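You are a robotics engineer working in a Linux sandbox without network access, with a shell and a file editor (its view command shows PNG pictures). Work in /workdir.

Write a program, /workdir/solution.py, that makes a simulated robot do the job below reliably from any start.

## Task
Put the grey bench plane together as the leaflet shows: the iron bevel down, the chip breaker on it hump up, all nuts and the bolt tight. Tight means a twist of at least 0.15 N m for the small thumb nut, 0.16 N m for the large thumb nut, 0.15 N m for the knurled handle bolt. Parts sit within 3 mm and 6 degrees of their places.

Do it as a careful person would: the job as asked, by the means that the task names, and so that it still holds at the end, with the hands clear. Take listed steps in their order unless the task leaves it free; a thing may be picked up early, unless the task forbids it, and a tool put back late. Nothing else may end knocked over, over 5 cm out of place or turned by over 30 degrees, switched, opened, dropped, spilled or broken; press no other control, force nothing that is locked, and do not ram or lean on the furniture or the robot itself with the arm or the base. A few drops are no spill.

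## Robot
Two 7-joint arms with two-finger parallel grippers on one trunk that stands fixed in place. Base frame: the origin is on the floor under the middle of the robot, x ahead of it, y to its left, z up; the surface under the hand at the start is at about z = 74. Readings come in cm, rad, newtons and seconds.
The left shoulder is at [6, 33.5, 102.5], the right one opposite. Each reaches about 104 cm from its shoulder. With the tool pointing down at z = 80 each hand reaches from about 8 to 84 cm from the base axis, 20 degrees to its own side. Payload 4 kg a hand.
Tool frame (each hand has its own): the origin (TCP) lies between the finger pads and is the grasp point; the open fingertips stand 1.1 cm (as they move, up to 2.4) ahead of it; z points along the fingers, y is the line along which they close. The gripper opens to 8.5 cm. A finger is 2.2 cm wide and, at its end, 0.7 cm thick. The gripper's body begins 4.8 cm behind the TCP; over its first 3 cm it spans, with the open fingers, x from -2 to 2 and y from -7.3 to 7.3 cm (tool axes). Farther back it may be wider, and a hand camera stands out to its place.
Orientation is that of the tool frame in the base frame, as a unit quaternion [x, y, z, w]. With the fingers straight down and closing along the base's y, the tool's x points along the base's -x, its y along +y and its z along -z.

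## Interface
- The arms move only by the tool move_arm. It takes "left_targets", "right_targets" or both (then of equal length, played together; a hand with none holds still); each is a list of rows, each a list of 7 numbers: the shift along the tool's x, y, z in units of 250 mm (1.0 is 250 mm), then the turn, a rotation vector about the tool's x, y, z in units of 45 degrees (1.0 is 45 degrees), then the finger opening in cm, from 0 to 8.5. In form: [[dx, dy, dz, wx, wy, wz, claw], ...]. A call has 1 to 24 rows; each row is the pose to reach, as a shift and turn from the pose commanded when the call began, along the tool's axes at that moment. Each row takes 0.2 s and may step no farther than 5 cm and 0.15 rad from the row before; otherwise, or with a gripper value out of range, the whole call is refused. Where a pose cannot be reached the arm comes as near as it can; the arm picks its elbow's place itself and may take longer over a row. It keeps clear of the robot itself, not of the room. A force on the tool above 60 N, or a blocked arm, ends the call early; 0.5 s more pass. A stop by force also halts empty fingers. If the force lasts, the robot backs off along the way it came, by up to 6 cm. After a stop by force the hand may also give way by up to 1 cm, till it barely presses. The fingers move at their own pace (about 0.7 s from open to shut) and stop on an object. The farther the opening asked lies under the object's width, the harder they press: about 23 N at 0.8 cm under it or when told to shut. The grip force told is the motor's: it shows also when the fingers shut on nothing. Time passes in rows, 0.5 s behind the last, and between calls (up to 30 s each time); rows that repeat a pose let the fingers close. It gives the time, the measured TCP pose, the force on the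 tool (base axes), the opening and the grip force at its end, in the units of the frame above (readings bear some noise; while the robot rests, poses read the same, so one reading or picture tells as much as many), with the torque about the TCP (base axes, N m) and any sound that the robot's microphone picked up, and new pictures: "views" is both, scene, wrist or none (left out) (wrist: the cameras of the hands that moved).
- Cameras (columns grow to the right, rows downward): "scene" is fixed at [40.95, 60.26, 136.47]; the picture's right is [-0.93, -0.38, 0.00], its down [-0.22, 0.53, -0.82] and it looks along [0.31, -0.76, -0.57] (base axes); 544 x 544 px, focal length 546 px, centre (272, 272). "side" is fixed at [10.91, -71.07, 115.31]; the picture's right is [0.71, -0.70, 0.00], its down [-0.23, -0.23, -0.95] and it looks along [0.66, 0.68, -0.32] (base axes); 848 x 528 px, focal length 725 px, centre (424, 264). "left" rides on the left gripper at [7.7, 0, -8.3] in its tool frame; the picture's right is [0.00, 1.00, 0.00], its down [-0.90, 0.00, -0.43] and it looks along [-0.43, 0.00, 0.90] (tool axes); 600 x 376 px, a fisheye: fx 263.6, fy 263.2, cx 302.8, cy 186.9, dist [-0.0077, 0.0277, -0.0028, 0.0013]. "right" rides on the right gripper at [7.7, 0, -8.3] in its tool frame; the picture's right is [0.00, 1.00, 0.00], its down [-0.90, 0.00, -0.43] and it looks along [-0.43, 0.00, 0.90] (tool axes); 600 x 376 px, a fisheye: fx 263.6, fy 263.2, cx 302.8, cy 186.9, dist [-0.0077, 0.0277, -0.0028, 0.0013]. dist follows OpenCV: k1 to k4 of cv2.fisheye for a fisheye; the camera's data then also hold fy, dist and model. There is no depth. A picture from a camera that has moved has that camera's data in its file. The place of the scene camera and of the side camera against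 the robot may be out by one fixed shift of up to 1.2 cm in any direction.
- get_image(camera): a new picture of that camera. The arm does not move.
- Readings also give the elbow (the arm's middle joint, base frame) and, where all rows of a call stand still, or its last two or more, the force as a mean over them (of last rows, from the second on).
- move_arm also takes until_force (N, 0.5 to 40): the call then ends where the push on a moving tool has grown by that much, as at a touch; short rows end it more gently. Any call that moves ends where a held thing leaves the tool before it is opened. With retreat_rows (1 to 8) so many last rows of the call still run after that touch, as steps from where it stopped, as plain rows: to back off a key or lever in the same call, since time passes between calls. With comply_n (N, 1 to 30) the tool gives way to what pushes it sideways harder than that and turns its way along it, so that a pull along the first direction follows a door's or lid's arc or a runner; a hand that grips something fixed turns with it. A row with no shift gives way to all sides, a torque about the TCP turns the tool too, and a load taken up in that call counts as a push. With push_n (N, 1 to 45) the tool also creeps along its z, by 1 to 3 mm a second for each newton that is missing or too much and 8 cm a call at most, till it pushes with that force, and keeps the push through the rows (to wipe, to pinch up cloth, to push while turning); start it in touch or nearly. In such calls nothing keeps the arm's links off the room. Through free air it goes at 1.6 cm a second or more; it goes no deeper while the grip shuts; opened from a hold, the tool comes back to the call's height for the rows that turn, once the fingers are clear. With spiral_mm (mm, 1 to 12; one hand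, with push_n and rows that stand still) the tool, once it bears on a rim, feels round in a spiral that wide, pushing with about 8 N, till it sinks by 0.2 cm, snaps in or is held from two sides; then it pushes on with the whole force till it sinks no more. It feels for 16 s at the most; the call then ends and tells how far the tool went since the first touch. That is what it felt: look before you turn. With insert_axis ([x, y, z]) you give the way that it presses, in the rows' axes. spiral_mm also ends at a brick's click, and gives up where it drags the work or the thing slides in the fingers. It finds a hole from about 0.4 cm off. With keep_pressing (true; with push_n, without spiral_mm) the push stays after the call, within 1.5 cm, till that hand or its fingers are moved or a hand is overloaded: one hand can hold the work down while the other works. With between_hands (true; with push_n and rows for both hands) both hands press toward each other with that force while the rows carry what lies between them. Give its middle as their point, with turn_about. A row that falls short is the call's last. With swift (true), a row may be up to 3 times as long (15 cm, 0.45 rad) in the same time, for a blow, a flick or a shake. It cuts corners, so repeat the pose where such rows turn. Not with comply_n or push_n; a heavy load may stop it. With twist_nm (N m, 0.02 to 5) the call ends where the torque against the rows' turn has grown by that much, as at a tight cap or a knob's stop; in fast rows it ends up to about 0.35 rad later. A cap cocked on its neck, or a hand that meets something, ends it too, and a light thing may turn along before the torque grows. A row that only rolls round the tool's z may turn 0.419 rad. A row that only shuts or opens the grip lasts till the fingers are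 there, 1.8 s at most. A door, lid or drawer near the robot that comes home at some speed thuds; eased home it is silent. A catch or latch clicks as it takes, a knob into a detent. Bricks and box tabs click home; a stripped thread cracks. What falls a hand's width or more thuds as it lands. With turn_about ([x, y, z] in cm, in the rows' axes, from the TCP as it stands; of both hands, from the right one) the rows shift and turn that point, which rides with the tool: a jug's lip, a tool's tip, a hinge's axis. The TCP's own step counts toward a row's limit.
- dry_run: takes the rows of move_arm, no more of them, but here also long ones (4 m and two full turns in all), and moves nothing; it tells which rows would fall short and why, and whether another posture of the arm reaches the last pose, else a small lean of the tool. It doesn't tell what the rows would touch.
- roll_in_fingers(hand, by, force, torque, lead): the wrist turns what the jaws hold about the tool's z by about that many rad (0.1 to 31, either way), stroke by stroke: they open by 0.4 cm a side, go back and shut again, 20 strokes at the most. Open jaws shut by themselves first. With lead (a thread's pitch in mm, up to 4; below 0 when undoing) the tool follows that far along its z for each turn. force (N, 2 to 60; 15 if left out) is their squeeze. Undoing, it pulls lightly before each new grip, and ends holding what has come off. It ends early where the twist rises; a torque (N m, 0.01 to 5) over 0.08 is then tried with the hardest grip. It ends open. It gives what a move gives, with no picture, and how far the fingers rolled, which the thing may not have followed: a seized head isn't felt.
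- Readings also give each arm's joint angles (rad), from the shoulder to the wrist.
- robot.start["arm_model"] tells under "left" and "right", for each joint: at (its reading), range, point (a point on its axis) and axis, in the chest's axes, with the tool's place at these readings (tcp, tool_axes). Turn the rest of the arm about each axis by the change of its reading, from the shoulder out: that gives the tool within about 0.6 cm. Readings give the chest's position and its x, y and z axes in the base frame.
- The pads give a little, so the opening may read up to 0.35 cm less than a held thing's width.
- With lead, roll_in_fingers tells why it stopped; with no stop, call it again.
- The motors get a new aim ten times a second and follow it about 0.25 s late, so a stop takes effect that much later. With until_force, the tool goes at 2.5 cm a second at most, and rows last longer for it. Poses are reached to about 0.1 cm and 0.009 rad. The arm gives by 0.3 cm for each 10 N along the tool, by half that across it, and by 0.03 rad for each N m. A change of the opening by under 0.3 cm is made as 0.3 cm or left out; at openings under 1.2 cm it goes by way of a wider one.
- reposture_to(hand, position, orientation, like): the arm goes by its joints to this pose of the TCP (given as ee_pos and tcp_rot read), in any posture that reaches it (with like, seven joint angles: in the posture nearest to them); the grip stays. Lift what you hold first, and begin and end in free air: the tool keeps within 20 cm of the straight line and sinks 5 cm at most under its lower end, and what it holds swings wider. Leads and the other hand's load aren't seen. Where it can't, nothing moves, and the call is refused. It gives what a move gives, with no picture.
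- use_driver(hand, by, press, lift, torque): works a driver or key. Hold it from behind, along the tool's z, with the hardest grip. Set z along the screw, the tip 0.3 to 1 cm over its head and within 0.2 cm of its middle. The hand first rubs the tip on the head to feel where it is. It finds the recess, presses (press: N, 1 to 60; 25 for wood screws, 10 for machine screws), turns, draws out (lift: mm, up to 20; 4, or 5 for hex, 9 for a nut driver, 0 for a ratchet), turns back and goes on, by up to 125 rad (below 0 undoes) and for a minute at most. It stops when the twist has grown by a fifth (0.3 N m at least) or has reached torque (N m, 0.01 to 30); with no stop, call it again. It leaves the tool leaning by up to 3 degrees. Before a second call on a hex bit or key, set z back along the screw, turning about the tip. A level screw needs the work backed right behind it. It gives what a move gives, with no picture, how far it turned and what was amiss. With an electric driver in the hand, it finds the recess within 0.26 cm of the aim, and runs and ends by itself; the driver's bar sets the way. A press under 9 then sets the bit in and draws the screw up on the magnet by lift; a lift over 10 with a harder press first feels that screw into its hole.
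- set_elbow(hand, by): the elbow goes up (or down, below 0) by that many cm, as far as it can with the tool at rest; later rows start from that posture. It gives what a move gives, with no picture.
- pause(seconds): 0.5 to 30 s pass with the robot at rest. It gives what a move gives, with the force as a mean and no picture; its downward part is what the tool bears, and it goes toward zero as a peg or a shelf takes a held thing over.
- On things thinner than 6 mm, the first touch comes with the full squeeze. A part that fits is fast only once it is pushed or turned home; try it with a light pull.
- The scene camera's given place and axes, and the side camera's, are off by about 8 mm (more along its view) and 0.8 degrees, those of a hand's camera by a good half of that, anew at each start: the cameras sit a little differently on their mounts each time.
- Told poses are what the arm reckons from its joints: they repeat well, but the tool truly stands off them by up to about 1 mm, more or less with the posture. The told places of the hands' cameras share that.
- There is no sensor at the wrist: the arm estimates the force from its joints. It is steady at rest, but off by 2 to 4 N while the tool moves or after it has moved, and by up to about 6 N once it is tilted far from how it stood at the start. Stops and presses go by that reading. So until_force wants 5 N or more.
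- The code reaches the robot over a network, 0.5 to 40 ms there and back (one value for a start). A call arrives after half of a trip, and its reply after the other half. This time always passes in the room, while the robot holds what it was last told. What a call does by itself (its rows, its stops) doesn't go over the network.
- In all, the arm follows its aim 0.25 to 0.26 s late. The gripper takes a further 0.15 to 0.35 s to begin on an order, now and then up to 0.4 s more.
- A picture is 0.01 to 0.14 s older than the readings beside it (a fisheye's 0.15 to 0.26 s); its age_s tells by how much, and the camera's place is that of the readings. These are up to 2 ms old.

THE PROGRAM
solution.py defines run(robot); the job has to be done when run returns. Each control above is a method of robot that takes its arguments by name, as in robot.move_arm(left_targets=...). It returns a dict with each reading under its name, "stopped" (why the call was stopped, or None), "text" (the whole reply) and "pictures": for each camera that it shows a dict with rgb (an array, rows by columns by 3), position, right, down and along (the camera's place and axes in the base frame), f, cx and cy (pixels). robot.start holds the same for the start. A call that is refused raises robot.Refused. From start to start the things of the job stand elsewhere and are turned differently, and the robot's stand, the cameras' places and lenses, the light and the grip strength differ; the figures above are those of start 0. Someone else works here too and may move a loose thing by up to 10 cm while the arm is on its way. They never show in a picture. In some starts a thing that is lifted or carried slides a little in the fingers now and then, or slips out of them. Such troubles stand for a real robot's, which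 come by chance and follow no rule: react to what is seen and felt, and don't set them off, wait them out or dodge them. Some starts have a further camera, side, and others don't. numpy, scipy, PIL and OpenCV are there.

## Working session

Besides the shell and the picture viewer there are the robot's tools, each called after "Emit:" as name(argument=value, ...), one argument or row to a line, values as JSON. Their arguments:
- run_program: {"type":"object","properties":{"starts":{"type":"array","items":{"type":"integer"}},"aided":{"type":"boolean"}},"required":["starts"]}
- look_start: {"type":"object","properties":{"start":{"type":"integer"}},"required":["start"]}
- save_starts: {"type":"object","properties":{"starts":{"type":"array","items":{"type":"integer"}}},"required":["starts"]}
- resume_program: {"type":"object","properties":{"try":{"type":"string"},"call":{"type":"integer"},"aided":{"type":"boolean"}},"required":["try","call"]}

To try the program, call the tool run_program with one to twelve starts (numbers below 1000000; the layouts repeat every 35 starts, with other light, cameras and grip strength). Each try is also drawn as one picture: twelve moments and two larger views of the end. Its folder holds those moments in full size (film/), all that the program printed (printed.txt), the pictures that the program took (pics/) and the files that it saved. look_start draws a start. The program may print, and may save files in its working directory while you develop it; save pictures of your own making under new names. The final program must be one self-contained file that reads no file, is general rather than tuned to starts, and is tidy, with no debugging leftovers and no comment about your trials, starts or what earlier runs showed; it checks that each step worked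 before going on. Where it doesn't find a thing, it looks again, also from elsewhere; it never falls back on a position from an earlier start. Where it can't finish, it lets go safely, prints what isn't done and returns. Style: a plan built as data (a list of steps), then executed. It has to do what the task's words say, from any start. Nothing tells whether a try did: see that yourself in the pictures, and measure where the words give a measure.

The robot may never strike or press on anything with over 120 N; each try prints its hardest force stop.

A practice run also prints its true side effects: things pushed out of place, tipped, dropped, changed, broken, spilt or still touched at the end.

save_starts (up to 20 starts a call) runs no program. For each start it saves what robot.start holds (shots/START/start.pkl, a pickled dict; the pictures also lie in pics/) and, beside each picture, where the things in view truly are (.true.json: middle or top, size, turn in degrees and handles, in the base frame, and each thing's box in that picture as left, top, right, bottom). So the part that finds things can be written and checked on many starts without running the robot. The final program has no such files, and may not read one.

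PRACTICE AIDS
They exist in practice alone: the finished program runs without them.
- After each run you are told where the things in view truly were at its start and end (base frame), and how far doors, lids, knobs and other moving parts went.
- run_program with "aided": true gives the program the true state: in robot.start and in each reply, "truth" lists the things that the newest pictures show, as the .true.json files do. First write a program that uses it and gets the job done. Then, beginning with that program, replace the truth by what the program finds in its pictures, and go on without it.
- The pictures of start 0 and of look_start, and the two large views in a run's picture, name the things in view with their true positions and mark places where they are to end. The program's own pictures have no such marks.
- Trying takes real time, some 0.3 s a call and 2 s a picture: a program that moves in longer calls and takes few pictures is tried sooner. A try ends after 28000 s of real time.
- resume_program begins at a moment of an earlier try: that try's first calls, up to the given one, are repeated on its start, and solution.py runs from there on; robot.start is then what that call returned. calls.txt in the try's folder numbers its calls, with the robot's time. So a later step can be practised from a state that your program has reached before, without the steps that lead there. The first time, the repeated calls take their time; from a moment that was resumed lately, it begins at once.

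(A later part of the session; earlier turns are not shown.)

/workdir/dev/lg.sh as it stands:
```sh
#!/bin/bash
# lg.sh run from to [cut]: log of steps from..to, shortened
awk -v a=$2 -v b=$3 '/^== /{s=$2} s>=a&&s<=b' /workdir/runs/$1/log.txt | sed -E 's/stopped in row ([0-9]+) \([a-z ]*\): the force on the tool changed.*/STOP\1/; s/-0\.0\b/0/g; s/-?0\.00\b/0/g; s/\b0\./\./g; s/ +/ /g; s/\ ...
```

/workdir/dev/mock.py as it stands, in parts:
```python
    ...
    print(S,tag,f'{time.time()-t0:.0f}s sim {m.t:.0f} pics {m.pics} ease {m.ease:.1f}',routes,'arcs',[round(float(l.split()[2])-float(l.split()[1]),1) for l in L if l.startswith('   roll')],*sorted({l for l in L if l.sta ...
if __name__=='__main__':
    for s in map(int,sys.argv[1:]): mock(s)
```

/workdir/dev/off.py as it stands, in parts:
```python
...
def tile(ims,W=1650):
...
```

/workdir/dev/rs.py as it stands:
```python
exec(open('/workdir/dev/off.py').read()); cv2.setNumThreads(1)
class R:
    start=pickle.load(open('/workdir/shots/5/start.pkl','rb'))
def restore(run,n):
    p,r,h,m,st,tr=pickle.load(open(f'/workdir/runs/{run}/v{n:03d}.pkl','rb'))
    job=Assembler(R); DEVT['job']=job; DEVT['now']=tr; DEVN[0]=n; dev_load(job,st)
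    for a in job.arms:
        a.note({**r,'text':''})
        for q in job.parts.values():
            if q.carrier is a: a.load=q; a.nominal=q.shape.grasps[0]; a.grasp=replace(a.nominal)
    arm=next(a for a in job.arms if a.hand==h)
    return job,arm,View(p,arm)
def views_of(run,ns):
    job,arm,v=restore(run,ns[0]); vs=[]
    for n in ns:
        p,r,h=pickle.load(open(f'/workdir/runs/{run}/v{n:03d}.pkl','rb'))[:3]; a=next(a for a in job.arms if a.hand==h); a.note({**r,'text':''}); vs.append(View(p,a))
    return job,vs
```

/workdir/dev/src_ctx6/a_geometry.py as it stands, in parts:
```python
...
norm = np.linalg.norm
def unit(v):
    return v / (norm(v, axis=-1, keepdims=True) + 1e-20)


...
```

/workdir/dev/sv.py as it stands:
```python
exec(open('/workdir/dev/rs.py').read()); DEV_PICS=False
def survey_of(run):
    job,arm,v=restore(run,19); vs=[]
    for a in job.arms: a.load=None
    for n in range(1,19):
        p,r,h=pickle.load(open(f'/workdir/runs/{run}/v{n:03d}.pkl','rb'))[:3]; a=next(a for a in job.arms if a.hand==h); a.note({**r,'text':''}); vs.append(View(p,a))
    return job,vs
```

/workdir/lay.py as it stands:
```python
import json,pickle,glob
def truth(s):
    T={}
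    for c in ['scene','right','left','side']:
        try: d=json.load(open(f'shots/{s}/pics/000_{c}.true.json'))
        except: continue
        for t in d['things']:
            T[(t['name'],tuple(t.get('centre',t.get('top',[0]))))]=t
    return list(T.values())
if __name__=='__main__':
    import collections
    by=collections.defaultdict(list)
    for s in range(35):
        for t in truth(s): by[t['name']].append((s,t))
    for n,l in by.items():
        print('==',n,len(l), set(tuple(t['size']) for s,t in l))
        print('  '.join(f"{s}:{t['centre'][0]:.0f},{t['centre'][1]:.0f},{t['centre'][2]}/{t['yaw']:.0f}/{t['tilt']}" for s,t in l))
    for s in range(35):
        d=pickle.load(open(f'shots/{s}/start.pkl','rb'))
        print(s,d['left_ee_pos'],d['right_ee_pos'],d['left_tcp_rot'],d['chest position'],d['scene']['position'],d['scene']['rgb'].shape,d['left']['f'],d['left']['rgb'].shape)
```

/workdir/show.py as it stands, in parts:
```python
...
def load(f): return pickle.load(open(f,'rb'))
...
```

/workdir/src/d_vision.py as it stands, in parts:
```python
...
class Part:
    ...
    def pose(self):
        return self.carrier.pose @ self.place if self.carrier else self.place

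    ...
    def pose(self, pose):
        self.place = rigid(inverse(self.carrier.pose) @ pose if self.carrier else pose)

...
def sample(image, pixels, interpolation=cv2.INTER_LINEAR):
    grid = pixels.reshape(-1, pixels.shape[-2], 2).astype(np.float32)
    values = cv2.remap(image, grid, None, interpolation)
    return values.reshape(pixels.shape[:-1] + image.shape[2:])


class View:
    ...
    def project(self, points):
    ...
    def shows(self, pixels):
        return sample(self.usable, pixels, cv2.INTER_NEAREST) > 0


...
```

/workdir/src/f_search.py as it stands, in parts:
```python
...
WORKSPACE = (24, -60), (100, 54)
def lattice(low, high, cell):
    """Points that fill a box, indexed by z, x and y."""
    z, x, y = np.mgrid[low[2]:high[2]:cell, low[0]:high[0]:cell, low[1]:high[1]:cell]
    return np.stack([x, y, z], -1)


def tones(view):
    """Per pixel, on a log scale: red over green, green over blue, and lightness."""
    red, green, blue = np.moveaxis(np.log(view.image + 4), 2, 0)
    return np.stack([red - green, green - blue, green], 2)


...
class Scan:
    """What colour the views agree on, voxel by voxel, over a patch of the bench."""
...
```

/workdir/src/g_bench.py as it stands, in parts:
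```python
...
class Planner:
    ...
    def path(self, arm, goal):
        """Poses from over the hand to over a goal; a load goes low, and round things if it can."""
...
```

Emit:
run_program(
  starts=[52,97,84,88],
  aided=true,
)

```text
start 52: the program ran to its end; ended at 1803 s after 599 calls; force stops 0; side effects: none; picture: runs/031_start52/film.png
truly, at the start (base frame, cm): grey plane body middle [67.6, -0.2, 77.6], turned 179.0 degrees; plane frog middle [54.5, -26.8, 75.2], turned -90.0 degrees; plane handle middle [76.6, -41.8, 79.7], turned 175.0 degrees; new plane iron middle [74.0, 25.2, 75.7], turned -90.0 degrees; blued chip breaker middle [65.0, 25.1, 75.9], turned -90.0 degrees; brass lever cap middle [55.5, 24.8, 76.0], turned -88.0 degrees; steel knob ring middle [75.3, -19.9, 74.4], turned 44.0 degrees; plane knob middle [86.1, -20.1, 76.6], turned -154.0 degrees; small thumb nut middle [54.7, -9.0, 74.9], turned -111.0 degrees; knurled handle bolt middle [76.0, -33.5, 81.2], turned -90.0 degrees; large thumb nut middle [63.9, 15.2, 74.7], turned -23.0 degrees; small thumb nut middle [54.9, 8.5, 74.9], turned 88.0 degrees; wide chip breaker middle [57.0, -54.0, 75.6], turned -90.0 degrees; narrow chip breaker middle [66.0, -54.0, 75.6], turned -90.0 degrees
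truly, at the end (base frame, cm): grey plane body middle [64.6, -5.8, 78.0], turned -83.0 degrees; plane frog middle [64.5, -4.9, 76.1], turned -83.0 degrees; plane handle middle [76.6, -41.8, 79.7], turned 175.0 degrees; new plane iron middle [74.0, 25.2, 75.7], turned -90.0 degrees; blued chip breaker middle [65.0, 25.1, 75.9], turned -90.0 degrees; brass lever cap middle [55.5, 24.8, 76.0], turned -88.0 degrees; steel knob ring middle [75.3, -19.9, 74.4], turned 44.0 degrees; plane knob middle [86.1, -20.1, 76.6], turned -154.0 degrees; small thumb nut middle [65.0, -9.4, 76.7], turned 1.0 degrees; knurled handle bolt middle [76.0, -33.5, 81.2], turned -90.0 degrees; large thumb nut middle [63.9, 15.2, 74.7], turned -23.0 degrees; small thumb nut middle [54.9, 8.5, 74.9], turned 88.0 degrees; wide chip breaker middle [57.0, -54.0, 75.6], turned -90.0 degrees; narrow chip breaker middle [66.0, -54.0, 75.6], turned -90.0 degrees
Trying to tighten the frog's nut: it is not all the way down.
Trying to tighten the frog's nut: it is not all the way down.
Trying to tighten the frog's nut: it is not all the way down.
Trying to tighten the frog's nut: it is not all the way down.
Trying to tighten the frog's nut: it is not all the way down.
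Trying to tighten the frog's nut: it is not all the way down.
Trying to tighten the frog's nut: it is not all the way down.
Trying to tighten the frog's nut: it is not all the way down.

start 97: the program ran to its end; ended at 1871 s after 930 calls; force stops 0; side effects: none; picture: runs/031_start97/film.png
truly, at the start (base frame, cm): grey plane body middle [55.1, 6.0, 77.6], turned -95.0 degrees; plane frog middle [44.5, -21.8, 75.2], turned -90.0 degrees; plane handle middle [43.1, -6.8, 80.5], turned 126.0 degrees; new plane iron middle [64.0, 30.2, 75.7], turned -90.0 degrees; blued chip breaker middle [55.0, 30.1, 75.9], turned -90.0 degrees; brass lever cap middle [46.0, 29.7, 76.0], turned -90.0 degrees; steel knob ring middle [42.8, -6.7, 74.4], turned -102.0 degrees; plane knob middle [66.1, -35.6, 76.6], turned 82.0 degrees; small thumb nut middle [75.1, 4.9, 74.9], turned 75.0 degrees; knurled handle bolt middle [66.0, -28.5, 81.2], turned -90.0 degrees; large thumb nut middle [45.8, 11.2, 74.7], turned -25.0 degrees; small thumb nut middle [69.4, 2.2, 74.9], turned 109.0 degrees; wide chip breaker middle [47.0, -49.0, 75.6], turned -90.0 degrees
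truly, at the end (base frame, cm): grey plane body middle [54.9, 6.2, 77.6], turned -96.0 degrees; plane frog middle [55.0, 7.1, 75.7], turned -96.0 degrees; plane handle middle [53.8, -4.3, 80.2], turned -96.0 degrees; new plane iron middle [55.0, 7.2, 79.9], turned -96.0 degrees; blued chip breaker middle [55.2, 8.9, 78.8], turned -96.0 degrees; brass lever cap middle [55.3, 9.3, 79.0], turned -96.0 degrees; steel knob ring middle [56.2, 18.3, 74.9], turned -82.0 degrees; plane knob middle [56.1, 18.3, 77.9], turned -136.0 degrees; small thumb nut middle [56.2, 18.3, 81.4], turned -31.0 degrees; knurled handle bolt middle [53.7, -4.3, 80.7], turned -68.0 degrees; large thumb nut middle [55.3, 10.1, 79.8], turned 87.0 degrees; small thumb nut middle [54.5, 2.6, 76.2], turned -103.0 degrees; wide chip breaker middle [47.0, -49.0, 75.6], turned -90.0 degrees; narrow chip breaker middle [56.0, -49.0, 75.6], turned -90.0 degrees; medium chip breaker middle [65.0, -49.0, 75.6], turned -90.0 degrees
Trying to seat the frog: it slipped out of the fingers.
Trying to seat the frog: it is nowhere to be seen.
Trying to put the knob on the ring: it slipped out of the fingers.
The plane is together.

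start 84: the program ran to its end; ended at 1222 s after 627 calls; force stops 0; side effects: none; picture: runs/031_start84/film.png
truly, at the start (base frame, cm): grey plane body middle [50.2, -3.1, 77.6], turned -102.0 degrees; plane frog middle [39.5, -26.8, 75.2], turned -90.0 degrees; plane handle middle [53.3, -21.6, 80.5], turned -179.0 degrees; new plane iron middle [59.0, 25.2, 75.7], turned -90.0 degrees; blued chip breaker middle [50.0, 25.1, 75.9], turned -90.0 degrees; brass lever cap middle [40.7, 24.8, 76.0], turned -85.0 degrees; steel knob ring middle [64.9, -18.8, 74.4], turned -113.0 degrees; plane knob middle [66.0, -3.1, 76.6], turned -141.0 degrees; small thumb nut middle [64.0, 4.1, 74.9], turned 0.0 degrees; knurled handle bolt middle [61.0, -33.5, 81.2], turned -90.0 degrees; large thumb nut middle [41.1, 33.5, 74.7], turned -94.0 degrees; small thumb nut middle [39.8, -14.8, 74.9], turned 178.0 degrees; plane leaflet middle [87.4, 5.9, 87.3], turned -92.0 degrees; narrow chip breaker middle [51.0, -54.0, 75.6], turned -90.0 degrees; wide chip breaker middle [42.0, -54.0, 75.6], turned -90.0 degrees; medium chip breaker middle [60.0, -54.0, 75.6], turned -90.0 degrees
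truly, at the end (base frame, cm): grey plane body middle [50.1, -2.9, 77.6], turned -103.0 degrees; plane frog middle [50.4, -2.0, 75.7], turned -103.0 degrees; plane handle middle [47.8, -13.1, 80.2], turned -103.0 degrees; new plane iron middle [50.4, -1.9, 79.9], turned -103.0 degrees; blued chip breaker middle [50.8, -0.3, 78.8], turned -103.0 degrees; brass lever cap middle [51.0, 0.1, 79.0], turned -103.0 degrees; steel knob ring middle [52.9, 8.9, 74.9], turned -110.0 degrees; plane knob middle [52.9, 9.0, 77.9], turned -170.0 degrees; small thumb nut middle [52.9, 8.9, 81.4], turned -132.0 degrees; knurled handle bolt middle [47.8, -13.3, 80.7], turned -83.0 degrees; large thumb nut middle [51.1, 0.9, 79.8], turned 81.0 degrees; small thumb nut middle [49.3, -6.4, 76.2], turned -46.0 degrees; wide chip breaker middle [42.0, -54.0, 75.6], turned -90.0 degrees; narrow chip breaker middle [51.0, -54.0, 75.6], turned -90.0 degrees; medium chip breaker middle [60.0, -54.0, 75.6], turned -90.0 degrees
Trying to put the ring on the front stud: the fingers missed it.
Trying to put the ring on the front stud: it is not where it was.
The plane is together.

start 88: the program ran to its end; ended at 1288 s after 657 calls; force stops 0; side effects: none; picture: runs/031_start88/film.png
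truly, at the start (base frame, cm): grey plane body middle [62.2, 2.9, 77.6], turned -74.0 degrees; plane frog middle [54.5, -21.8, 75.2], turned -90.0 degrees; plane handle middle [49.5, 5.7, 79.7], turned 2.0 degrees; new plane iron middle [74.0, 30.2, 75.7], turned -90.0 degrees; blued chip breaker middle [65.0, 30.1, 75.9], turned -90.0 degrees; brass lever cap middle [55.5, 31.6, 76.0], turned -90.0 degrees; steel knob ring middle [76.8, 4.0, 74.4], turned 114.0 degrees; plane knob middle [73.6, -10.3, 75.6], turned 145.0 degrees; small thumb nut middle [50.7, 21.3, 74.9], turned -130.0 degrees; knurled handle bolt middle [76.0, -28.5, 81.2], turned -90.0 degrees; large thumb nut middle [50.5, -4.9, 74.7], turned -60.0 degrees; small thumb nut middle [50.8, -11.0, 74.9], turned 61.0 degrees
truly, at the end (base frame, cm): grey plane body middle [62.0, 2.8, 77.6], turned -76.0 degrees; plane frog middle [61.8, 3.7, 75.7], turned -75.0 degrees; plane handle middle [64.6, -7.4, 80.2], turned -76.0 degrees; new plane iron middle [61.8, 3.8, 79.9], turned -75.0 degrees; blued chip breaker middle [61.4, 5.5, 78.8], turned -75.0 degrees; brass lever cap middle [61.3, 5.9, 79.0], turned -75.0 degrees; steel knob ring middle [59.1, 14.6, 74.9], turned 157.0 degrees; plane knob middle [59.0, 14.6, 77.9], turned 19.0 degrees; small thumb nut middle [59.0, 14.6, 81.4], turned 97.0 degrees; knurled handle bolt middle [64.7, -7.5, 80.7], turned -113.0 degrees; large thumb nut middle [61.1, 6.7, 79.8], turned 114.0 degrees; small thumb nut middle [62.9, -0.7, 76.2], turned -12.0 degrees; wide chip breaker middle [57.0, -49.0, 75.6], turned -90.0 degrees; narrow chip breaker middle [66.0, -49.0, 75.6], turned -90.0 degrees
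The plane is together.
```

```bash
cd /workdir; cut -c1-200 /tmp/mockall.txt | grep -c . ; grep -i "trying\|Traceback" /tmp/mockall.txt | cut -c1-300; dev/lg.sh 031_start52 1 5 170 | grep -v "hover\|mounts\|grab" | head -60
```

```text
33
== 1 stand the body within reach t=114 call=60 real=271
 prospects [67.56 -.16 73.93|-.1 -.1 179.5] [.14 1. .48 .49 . . . . . . .]
 prospects [68.46 -.94 74.00|0 0 -120.0] [. .98 .48 .49 . . . . . . .]
 prospects [65.63 -2.52 74.00|0 0 -110.0] [.77 1. .62 .49 .75 .72 .72 .64 .62 .57 .68]
 prospects [62.81 -4.07 74.00|0 0 -100.0] [.93 1. .67 .49 .96 .96 .96 1. .7 .7 1.]
 prospects [63.00 -5.59 74.00|0 0 -90.0] [.96 1. .67 .49 .96 .96 .96 1. .7 .7 1.]
 prospects [64.69 -5.57 74.00|0 0 -80.0] [.96 1. .68 .49 .96 .96 .96 1. .74 .7 1.]
 prospects [64.87 -1.02 74.00|0 0 -70.0] [.89 1. .59 .49 .96 .95 .96 1. .7 .7 1.]
 prospects [62.04 -8.44 74.00|0 0 -60.0] [.97 1. .68 .49 .85 .77 .9 .81 1. .7 1.]
 route right g4 .96*.48 of .94 False
 148s v19 body locate s=.77 [67.69 -.19 73.87|-.1 -.2 179.5] err [.09 -. -.12] tilt 0 yaw 179.0
 151s v20 body locate s=.80 [67.65 -.14 73.96|.1 -.4 179.5] err [.05 .05 -.03] tilt 0 yaw 179.0
 157s v21 body load .06 [.13 .06 0|.1 .2 .0] s=.76 err [.06 .09 -.03] tilt 0 yaw 179.0
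 170s v22 body load .07 [.10 .01 .01|.1 .1 -.1] s=.73 err [-.07 .21 -.03] tilt 0 yaw -80.0
 174s put down [-.18 .03 -.41|.0 .1 .2] F [.3 .5 -4.6] gap 6.16 43.8 STOP2
== 2 clear the bench round the body t=177 call=80 real=340
== 3 seat the frog t=177 call=80 real=357
 route right g0 .97*.29 of .28 False
 190s v23 frog locate s=.80 [54.39 -31.31 73.95|.0 .1 -90.2] err [-.09 .08 -.04] tilt 45 yaw -90.0
 193s v24 frog locate s=.82 [54.42 -31.27 73.89|.1 .2 -90.0] err [-.08 .13 -.1] tilt 45 yaw -90.0
 199s v25 frog load .02 [-.07 -.01 -.06|.0 -.4 0] s=.82 err [-.05 .16 -.1] tilt 45 yaw -90.0
 208s v27 frog load .02 [-.08 0 -.06|0 -.2 .1] s=.86 err [-.05 .07 -.09] tilt 45 yaw -80.0
 208s v27 body plane s=.67 [64.72 -5.84 74.21|-.1 -.1 -79.6] err [-.08 -.03 -.18] tilt 2 yaw -80.0
 213s v28 frog load .06 [-.15 -.01 -.06|.1 0 .0] s=.66 err [-.06 .21 -.2] tilt 45 yaw -79.0
 213s v28 body plane s=.72 [64.69 -5.84 74.25|-.2 -.2 -79.9] err [-.11 -.02 -.14] tilt 2 yaw -80.0
 221s lower .03 [-.17 -.01 .02|-.1 .1 .1] F [-1.1 1.7 -2.] gap 5.2 44.1 STOP22
 224s v29 body plane s=.76 [64.68 -5.86 74.22|-.1 -.1 -80.2] err [-.12 -.05 -.17] tilt 2 yaw -80.0
 224s v29 frog inspect [-.01 -.01 .15|-.3 -1.4 .5] s=.59 err [-.14 .06 -.14] tilt 47 yaw -79.0
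== 4 start a small thumb nut on the frog's stud t=224 call=110 real=404
 route right g0 .99*.87 of .87 False
 231s v30 frog nut locate s=.80 [54.62 -8.91 73.96|0 .0 44.9] err [-.08 .09 -.04] tilt 0 yaw -111.0
 233s v31 frog nut locate s=.86 [54.64 -8.94 73.98|0 .0 45.0] err [-.06 .06 -.02] tilt 0 yaw -111.0
 240s v32 frog nut load .08 [.01 .01 0|.0 .1 .0] s=.70 err [-.08 .06 -.02] tilt 0 yaw -111.0
 SLID? .81 .10
 250s v34 frog nut load .10 [-.04 0 -.06|.1 -.3 .0] s=.80 err [-.15 .08 -.03] tilt 0 yaw 174.0
 250s v34 body plane s=.71 [64.62 -5.81 74.40|-.1 -.2 -79.9] err [-.19 . .01] tilt 2 yaw -80.0
 257s v35 frog nut load .05 [0 -.02 -.06|.1 -.4 .0] s=.81 err [-.08 .05 -.05] tilt 1 yaw 175.0
 257s v35 body plane s=.73 [64.65 -5.81 74.39|-.2 -.4 -80.5] err [-.16 .02 .] tilt 2 yaw -80.0
 263s lower .07 [-.07 .09 .83|-.2 .1 34.9] F [.3 .3 2.5] gap 2.04 43.6 STOP8
 266s catch None rise .01 [-.03 -.01 .82|.2 .3 -4.9] F [2.4 .6 -2.7] gap 2.04 43.4
 271s v36 body plane s=.56 [64.62 -5.95 74.19|.1 .0 -80.3] err [.02 -.16 -.2] tilt 2 yaw -81.0
 271s v36 frog nut inspect [-.10 -.02 1.18|.3 -1.0 .0] s=.84 err [-.02 . .08] tilt 2 yaw 135.0
== 5 tighten the frog's nut t=271 call=148 real=454
 276s v37 body plane s=.76 [64.58 -5.95 74.21|0 .0 -80.8] err [-.02 -.15 -.18] tilt 2 yaw -81.0
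 276s v37 frog nut inspect [-.09 .02 1.20|-.3 -1.1 .0] s=.84 err [-.03 .01 .13] tilt 2 yaw 135.0
 roll -.20 .75 height 1.20
 390s wound 6.6 turns in 51 F [-5.4 -1.7 2.3] gap 2.04 18.8
 419s wrench [.24 .2 .1] of .251 F [.2 .1 .] gap 2.84 .1
 424s v38 body plane s=.65 [64.54 -5.95 74.17|0 .0 -80.8] err [-.06 -.15 -.22] tilt 2 yaw -81.0
 424s v38 frog nut inspect [-.09 .01 .51|-.1 -.8 0] s=.80 err [-.08 .01 .1] tilt 2 yaw 20.0
Trying to tighten the frog's nut: it is not all the way down.
== 5 tighten the frog's nut t=424 call=192 real=576
 429s v39 body plane s=.72 [64.54 -5.96 74.18|0 0 -81.0] err [-.06 -.16 -.21] tilt 2 yaw -81.0
 429s v39 frog nut inspect [-.09 .02 .50|-.1 -.8 0] s=.78 err [-.09 -.01 .11] tilt 2 yaw 20.0
 roll -.20 .75 height .50
 544s wound 6.5 turns in 51 F [-2.7 -.4 1.4] gap 2.08 22.6
 573s wrench [.21 .16 .21] of .250 F [-.8 -.8 1.1] gap 2.72 .0
 elbow [.103 1.054 -.737 .976 .653 1.309 -1.868] [.309 .953 -.164 .99 .145 1.208 -1.607] [.06 .18 .02|.2 .2 0]
 580s v40 body plane s=.71 [64.55 -5.96 74.19|0 0 -81.2] err [-.05 -.06 -.2] tilt 2 yaw -81.0
 580s v40 frog nut inspect [-.09 .01 .50|-.2 -.8 0] s=.73 err [-.1 .09 .11] tilt 2 yaw 15.0
```

View /workdir/runs/031_start52/film.png

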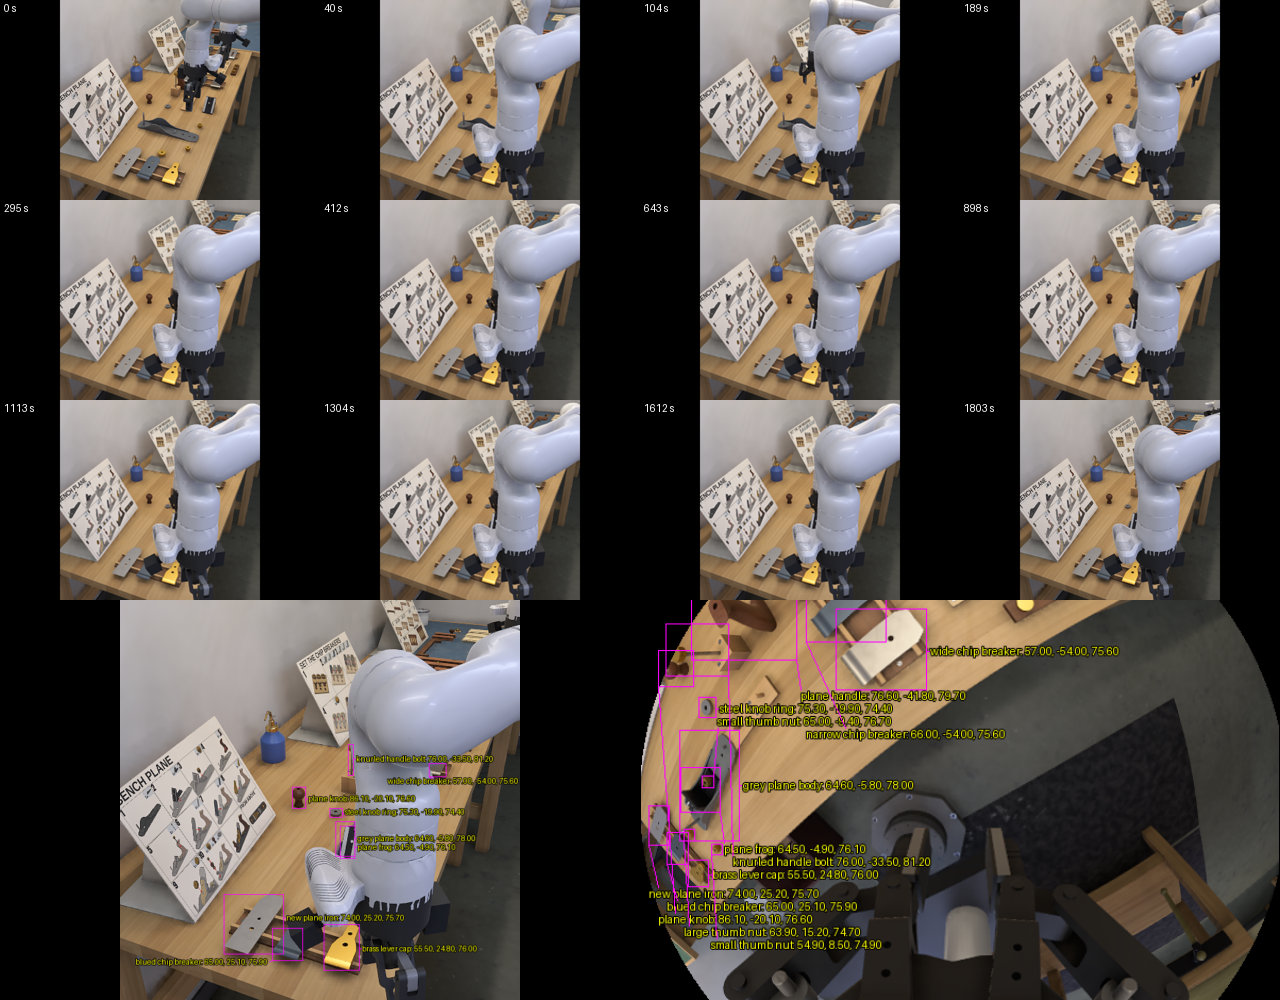

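```bash
cd /workdir && cp dev/sv.py dev/gm.py; cat >> dev/gm.py <<'E'
import os
def edge_map(scan):
    total, weights = 0, 0.05
    for view in scan.views:
        smooth = cv2.GaussianBlur(tones(view), (0, 0), 0.8) * np.float32([3, 3, 1])
        edges = norm(cv2.morphologyEx(smooth, cv2.MORPH_GRADIENT, np.ones((3, 3))), axis=2)
        pixels = view.project(scan.grid[1])
        weight = view.shows(pixels) * unit(view.pose[:3, 3] - scan.grid[1])[..., 2] ** 3
        total += weight * sample(cv2.dilate(edges, np.ones((3, 3))), pixels).clip(0, 0.25)
        weights += weight
    return total / weights
def ortho(vs,z,cell=.2):
    g=lattice((*WORKSPACE[0],z),(*WORKSPACE[1],z+.01),cell)[0]; T=0; W=.01
    for v in vs:
        px=v.project(g); w=(v.shows(px)*unit(v.pose[:3,3]-g)[...,2]**6)[...,None]; T=T+w*sample(v.image/np.exp(v.mount.wood[2])*130,px); W=W+w
    return np.uint8((T/W).clip(0,255))[...,::-1]
if __name__=='__main__':
  for run in sys.argv[1:]:
    if os.path.exists(f'/tmp/gm{run}.pkl'): continue
    job,vs=survey_of(run); scan=Scan(vs,*WORKSPACE,height=1.3); st=pickle.load(open(sorted(glob.glob(f'/workdir/runs/{run}/s*.pkl'))[1],'rb'))[2]
    pickle.dump((edge_map(scan),ortho(vs,74.4),st['ground'],st['parts']),open(f'/tmp/gm{run}.pkl','wb'))
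E
export OMP_NUM_THREADS=1; python3 dev/gm.py 031_start52 031_start97 031_start84 & python3 dev/gm.py 031_start88 030_start57 030_start98; wait
cat > /tmp/t.py <<'E'
exec(open('/workdir/dev/off.py').read())
ims=[]
for f in sorted(glob.glob('/tmp/gm03*.pkl')):
    e,o,(fx,tk),P=pickle.load(open(f,'rb')); fx_,fy_=P['frog'][0][:2,3]
    E=cv2.resize(np.uint8(e/.25*255),None,fx=2,fy=2,interpolation=0)[:o.shape[0],:o.shape[1]]; E=np.dstack([E]*3); o2=o.copy()
    c=np.rint((tk/10-WORKSPACE[0])/.2).astype(int); o2[c[:,0],c[:,1]]=(255,0,0)
    r,c=np.rint((np.array([fx_+9.5,fy_+5])-WORKSPACE[0])/.2).astype(int); s=np.s_[r-45:r+45,c-80:c+90]
    ims.append(cv2.resize(np.vstack([o[s],E[s],o2[s]]),None,fx=2,fy=2,interpolation=0))
tile(ims,1100)
E
python3 /tmp/t.py
```

```text
(no output)
```

View /tmp/a.png

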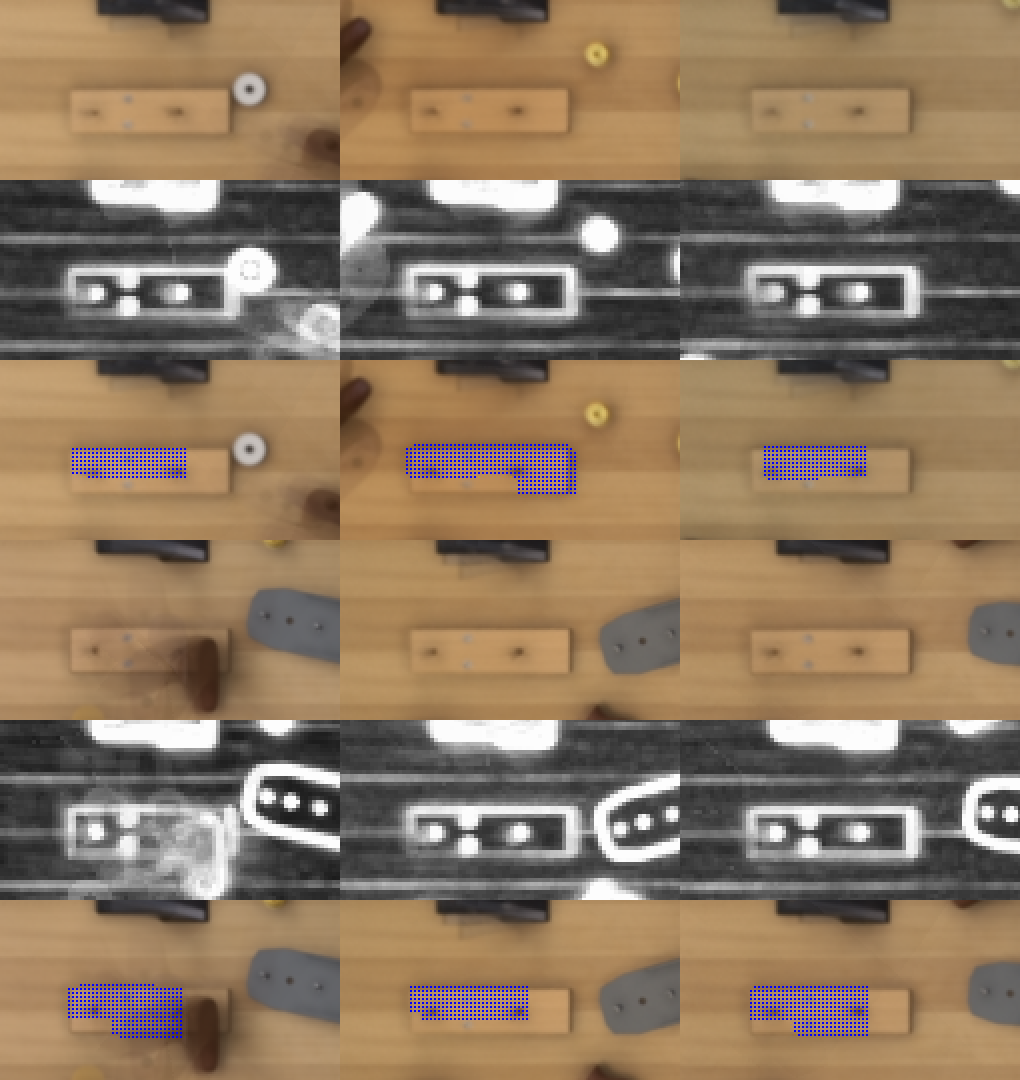

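```bash
cd /workdir && F='plane.* s=.[6-9]\|load .* s=.[6-9]\|hover\|mounts\|prospects\|locate s=.[6-9]\|inspect.*s=.[6-9]\|catch None rise \(0\|-\?.0\)\|wound\|roll '; dev/lg.sh 031_start97 0 99 150 | grep -v "$F\|grab" | sed 's/F \[.*//' | head -120;  dev/lg.sh 031_start84 14 14 150 | grep -v "hover\|plane"
```

```text
== 0 look over the bench t=0 call=0 real=0
 elbow [.15 .712 -.717 .991 .44 1.569 1.016] [.264 .656 -.426 1.002 .251 1.527 1.129] [-.02 -.04 .10|0 .3 -.1]
 elbow [.154 .716 -.714 .984 .445 1.573 1.009] [.272 .66 -.414 .991 .25 1.532 1.126] [-.03 -.13 .05|.2 0 -.3]
 find 1.47 .88 [44.60 -26.40 74.00|.0 .0 -89.9]
 find 1.44 .90 [43.24 -6.86 74.85|-.4 .1 126.7]
 find 1.73 .92 [64.00 32.60 75.60|0 0 -90.0]
 find 1.60 .79 [46.01 29.89 75.60|.0 .0 -90.0]
 find 1.22 .77 [66.25 -35.54 74.00|.0 0 1.0]
 find 1.75 .86 [55.00 30.45 75.60|.0 .0 -90.0]
 find 1.51 .90 [66.12 -28.39 74.60|.0 0 -.9]
 find 1.71 .91 [45.87 11.21 74.00|.0 0 1.1]
 find .37 .22 [56.02 -54.39 74.00|0 0 .0]
 find 1.60 .89 [69.42 2.35 74.00|0 0 .2]
 find 1.46 .80 [75.16 5.04 74.00|.0 .0 -.4]
 find .41 .22 [55.92 -54.33 74.80|.2 180.0 0]
== 1 stand the body within reach t=197 call=98 real=366
== 2 clear the bench round the body t=197 call=98 real=368
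== 3 seat the frog t=197 call=98 real=378
 route left g0 .95*.29 of .28 False
 245s !! stopped in row 11 (left hand): the held thing left the tool; the commanded pose is now the measured one
Trying to seat the frog: it slipped out of the fingers.
== 3 seat the frog t=247 call=112 real=409
 find .76 .20 [50.99 -5.35 74.00|.0 0 91.2]
 find .74 .21 [50.91 -5.45 74.00|0 0 91.4]
Trying to seat the frog: it is nowhere to be seen.
== 3 seat the frog t=350 call=159 real=562
 elbow [.223 .675 -.824 1.326 .494 1.344 1.131] [.466 .565 -.342 1.335 .192 1.271 1.358] [.11 -.03 -.02|-.1 -.2 -.2]
 find 1.49 .79 [52.10 -13.66 74.52|14.7 -11.2 -87.1]
 route right g2 .92*.14 of .27 ('[46.28 -24.32 74.00|0 0 -60.0]', False)
 442s put down [-.09 .08 -.02|-.1 -.3 .0] 
 route left g0 1.00*.29 of .29 False
 485s lower -.07 [0 .03 -.08|-.1 .1 -.2] 
== 4 start a small thumb nut on the frog's stud t=488 call=219 real=684
 route left g0 .49*.89 of .88 False
 522s lower .04 [.02 -.02 .80|-.1 .2 35.2] 
== 5 tighten the frog's nut t=529 call=251 real=739
 738s wrench [.06 .15 -.04 .18 .25 .2 .19 .23 .24 .17] of .132 
 elbow [1.103 1.087 1.243 1.328 -1.019 1.403 1.494] [.759 .819 .386 1.312 -.319 1.068 1.066] [-.01 .08 -.03|.0 .3 -.2]
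== 6 set the handle on its pins t=746 call=325 real=972
 route right g0 .97*.94 of .98 False
 793s lower .68 [.01 -.03 .68|.1 -.2 .0] 
 795s lower -.02 [-.03 -.03 -.02|.0 -.3 .2] 
== 7 start the bolt through the handle t=798 call=361 real=1034
 route right g0 1.00*.90 of .90 False
 813s v81 bolt load .02 [.06 -.02 -.12|0 .3 0] s=.59 err [. .02 -.02] tilt 0 yaw -90.0
 838s lower .03 [.01 .07 .48|.2 -.3 140.1] 
== 8 tighten the handle bolt t=846 call=400 real=1083
 1002s wrench [.07 .04 .09 .08 .04 .11 .11 .07 .13 .14] of .136 
== 9 lay the iron on the frog, bevel down t=1006 call=460 real=1279
 route left g0 .89*.68 of .61 False
 elbow [-.405 1.169 -.925 1.293 .049 .92 1.566] [-.152 .988 -.321 1.307 -.611 1.031 2.005] [-.06 .09 .09|-.2 -.3 -.1]
 1054s lower .42 [0 .01 .40|-.1 -.4 .3] 
== 10 lay the chip breaker on the iron, hump up t=1057 call=492 real=1342
 route left g0 .89*.61 of .55 False
 1092s lower .12 [-.05 -.02 .12|.2 0 0] 
== 11 lay the lever cap on the chip breaker t=1095 call=523 real=1394
 route left g0 .88*.22 of .20 False
 1128s lower -.03 [-.01 .04 -.03|-.3 .4 -.1] 
 1132s v108 body plane s=.48 [55.00 6.26 74.00|0 0 -96.4] err [-. .16 .01] tilt 0 yaw -96.0
 1132s v108 body plane s=.48 [55.00 6.26 74.00|0 0 -96.4] err [-. .16 .01] tilt 0 yaw -96.0
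== 12 start the large thumb nut t=1132 call=553 real=1450
 route left g0 .98*.49 of .48 False
 SLID? .70 .11
 1166s lower -.07 [-.04 .03 .68|0 .2 20.3] 
 1169s catch None rise .18 [-.06 -.01 .87|-.2 .2 -20.0] 
 1174s lower -.06 [-.04 0 .69|-.2 .2 20.2] 
 1177s catch (0, 0) rise .30 [-.09 .09 .92|-.1 .5 -19.8] 
 1184s lower -.13 [.12 .09 .62|-.2 .6 20.1] 
 1188s catch (.15, 0) rise .21 [.08 .14 .82|.2 .9 -20.2] 
 1195s lower -.13 [-.14 .01 .62|0 .6 20.5] 
 1198s catch (-.15, 0) rise .01 [-.33 .11 .38|.4 .7 -19.6] 
== 13 tighten the large thumb nut t=1203 call=610 real=1569
 1358s wrench [.22 .18 .2] of .203 
== 14 put the ring on the front stud t=1361 call=655 real=1870
 find 1.74 .95 [42.84 -6.63 74.80|-4.4 179.9 .0]
 route left g0 .97*.18 of .17 False
 1411s lower .02 [0 .04 .02|-.2 .2 74.9] 
== 15 put the knob on the ring t=1416 call=696 real=1948
 route right g0 .96*.45 of .88 ('[42.00 6.00 74.00|.0 0 120.0]', False)
 1456s put down [-.03 -.03 -.06|.0 -.1 -.1] 
 route left g0 .99*.92 of .91 False
 1482s !! stopped in row 6 (left hand): the held thing left the tool; the commanded pose is now the measured one
Trying to put the knob on the ring: it slipped out of the fingers.
== 15 put the knob on the ring t=1483 call=731 real=2034
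 find 1.67 .85 [49.75 8.14 75.32|-65.5 63.3 73.9]
 route right g0 0*0 of 0 False
 shove True [-4. . .] .45 [49.66 10.84 80.35|180.0 0 0]
 1514s on top [49.66 10.84 79.59|-179.7 -.5 0] 
 1514s pressed [49.66 10.84 79.59|-179.7 -.5 0] 
 1516s shoved [45.61 10.82 79.45|-179.8 .2 -.2] 
 elbow [.08 .405 -.714 1.682 .284 1.155 1.23] [.183 .372 -.557 1.686 .209 1.141 1.3] [-.15 .07 .01|.1 .2 .3]
 find 1.76 .94 [47.21 8.17 75.32|-65.3 63.4 73.7]
 route left g4 .59*.36 of .84 ('[42.00 -6.00 74.00|.0 0 60.0]', False)
 1570s put down [.02 -.04 -.13|-.1 .3 -.1] 
 route left g0 1.00*.92 of .92 False
 SLID? .87 .13
 1606s lower 1.30 [.07 .02 1.30|-.4 .4 75.0] 
 1608s lower .24 [.06 0 .24|-.4 .4 75.0] 
== 16 start a small thumb nut on the knob's stud t=1612 call=808 real=2231
 route left g2 .95*.43 of .86 ('[40.50 -6.00 74.00|.0 0 60.0]', False)
 1646s put down [.03 -.07 -.16|-.1 .5 0] 
 route left g0 1.00*.90 of .90 False
 1679s lower .04 [.01 .04 .74|0 0 95.0] 
== 17 tighten the knob's nut t=1686 call=863 real=2355
 1857s wrench [.04 .16 .1 .11 .1 .24 .14 .17 .04 .08] of .134 
== 99 take the hands clear t=1862 call=928 real=2720
The plane is together.
== 14 put the ring on the front stud t=926 call=466 real=1263
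 route right g0 1.00*.18 of .18 False
 943s v81 ring locate s=.86 [64.83 -18.73 74.00|.0 .0 14.9] err [-.07 .07 -.] tilt 0 yaw -113.0
 946s v82 ring locate s=.87 [64.78 -18.75 73.99|.0 0 14.7] err [-.12 .04 -.01] tilt 0 yaw -113.0
 950s grab F [.1 .6 -.1] gap .0 31.6
Trying to put the ring on the front stud: the fingers missed it.
== 14 put the ring on the front stud t=953 call=479 real=1288
 route right g0 1.00*.18 of .18 False
 956s v83 ring locate s=.09 [63.57 -18.69 75.56|1.2 90.0 -1.2] err [-7.13 -4.5 1.16] tilt 0 yaw -110.0
Trying to put the ring on the front stud: it is not where it was.
== 14 put the ring on the front stud t=956 call=482 real=1293
 find 1.79 .94 [71.02 -14.24 74.80|3.5 -180.0 0]
 route right g0 .88*.18 of .17 False
 978s v87 ring locate s=.86 [71.02 -14.24 73.99|0 .0 -42.8] err [-.08 -.04 -.01] tilt 0 yaw -110.0
 981s v88 ring locate s=.86 [71.01 -14.20 73.94|0 0 -43.6] err [-.09 . -.06] tilt 0 yaw -110.0
 986s grab F [.8 -1.7 -.3] gap 3.16 39.2
 987s v89 ring load .04 [-.09 0 .11|.1 -.5 .0] s=.80 err [-.05 -.01 -.06] tilt 0 yaw -110.0
 997s v91 ring load .07 [-.13 -.05 .11|.1 -.6 .0] s=.91 err [-.1 .01 -.01] tilt 0 yaw -110.0
 1003s v92 ring load .03 [-.12 -.01 .11|.2 -.5 .0] s=.89 err [-.08 .04 -.02] tilt 0 yaw -110.0
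 1011s lower -.01 [0 -.04 -.01|.0 -.2 60.1] F [1.4 .2 1.] gap 3.16 40.2 STOP21
 1015s v93 ring inspect [.01 -.02 -.01|.0 .0 .0] s=.88 err [-.1 .02 -.06] tilt 0 yaw -110.0
```

```bash
cd /workdir && ls runs | tr '\n' ' '; ls -t dev/*.py | head -50 | tr '\n' ' '; for r in runs/019* runs/02[0-4]*; do echo "## $r"; wc -l $r/printed.txt; done
```

```text
003_start1 004_start5 005_start18 006_start30 007_start30 008_start3 009_start11 010_start11 011_start11 012_start11 013_start11 014_start11 015_start11 016_start11 017_start37 017_start49 017_start50 017_start53 017_start54 017_start58 017_start62 017_start63 017_start68 017_start69 018_start129 018_start164 018_start59 018_start94 019_start129 020_start164 021_start164 022_start129 023_start94 024_start164 025_start11 025_start13 025_start5 025_start7 026_start11 026_start13 026_start5 026_start7 027_start50 027_start53 027_start63 027_start69 028_start40 028_start42 028_start46 028_start48 029_start40 029_start42 029_start46 029_start48 030_start104 030_start42 030_start57 030_start98 031_start52 031_start84 031_start88 031_start97 dev/gm.py dev/sv.py dev/drop.py dev/cover.py dev/gcheck.py dev/rs.py dev/reground.py dev/why.py dev/mock.py dev/resurvey.py dev/sub.py dev/off.py dev/x0.py dev/m6.py dev/sf.py dev/oldprims.py dev/m5.py dev/m3.py dev/m4.py dev/base1.py dev/m2.py dev/m1.py dev/rect.py dev/base0.py ## runs/019_start129
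10 runs/019_start129/printed.txt
## runs/020_start164
20 runs/020_start164/printed.txt
## runs/021_start164
37 runs/021_start164/printed.txt
## runs/022_start129
20 runs/022_start129/printed.txt
## runs/023_start94
13 runs/023_start94/printed.txt
## runs/024_start164
9 runs/024_start164/printed.txt
```

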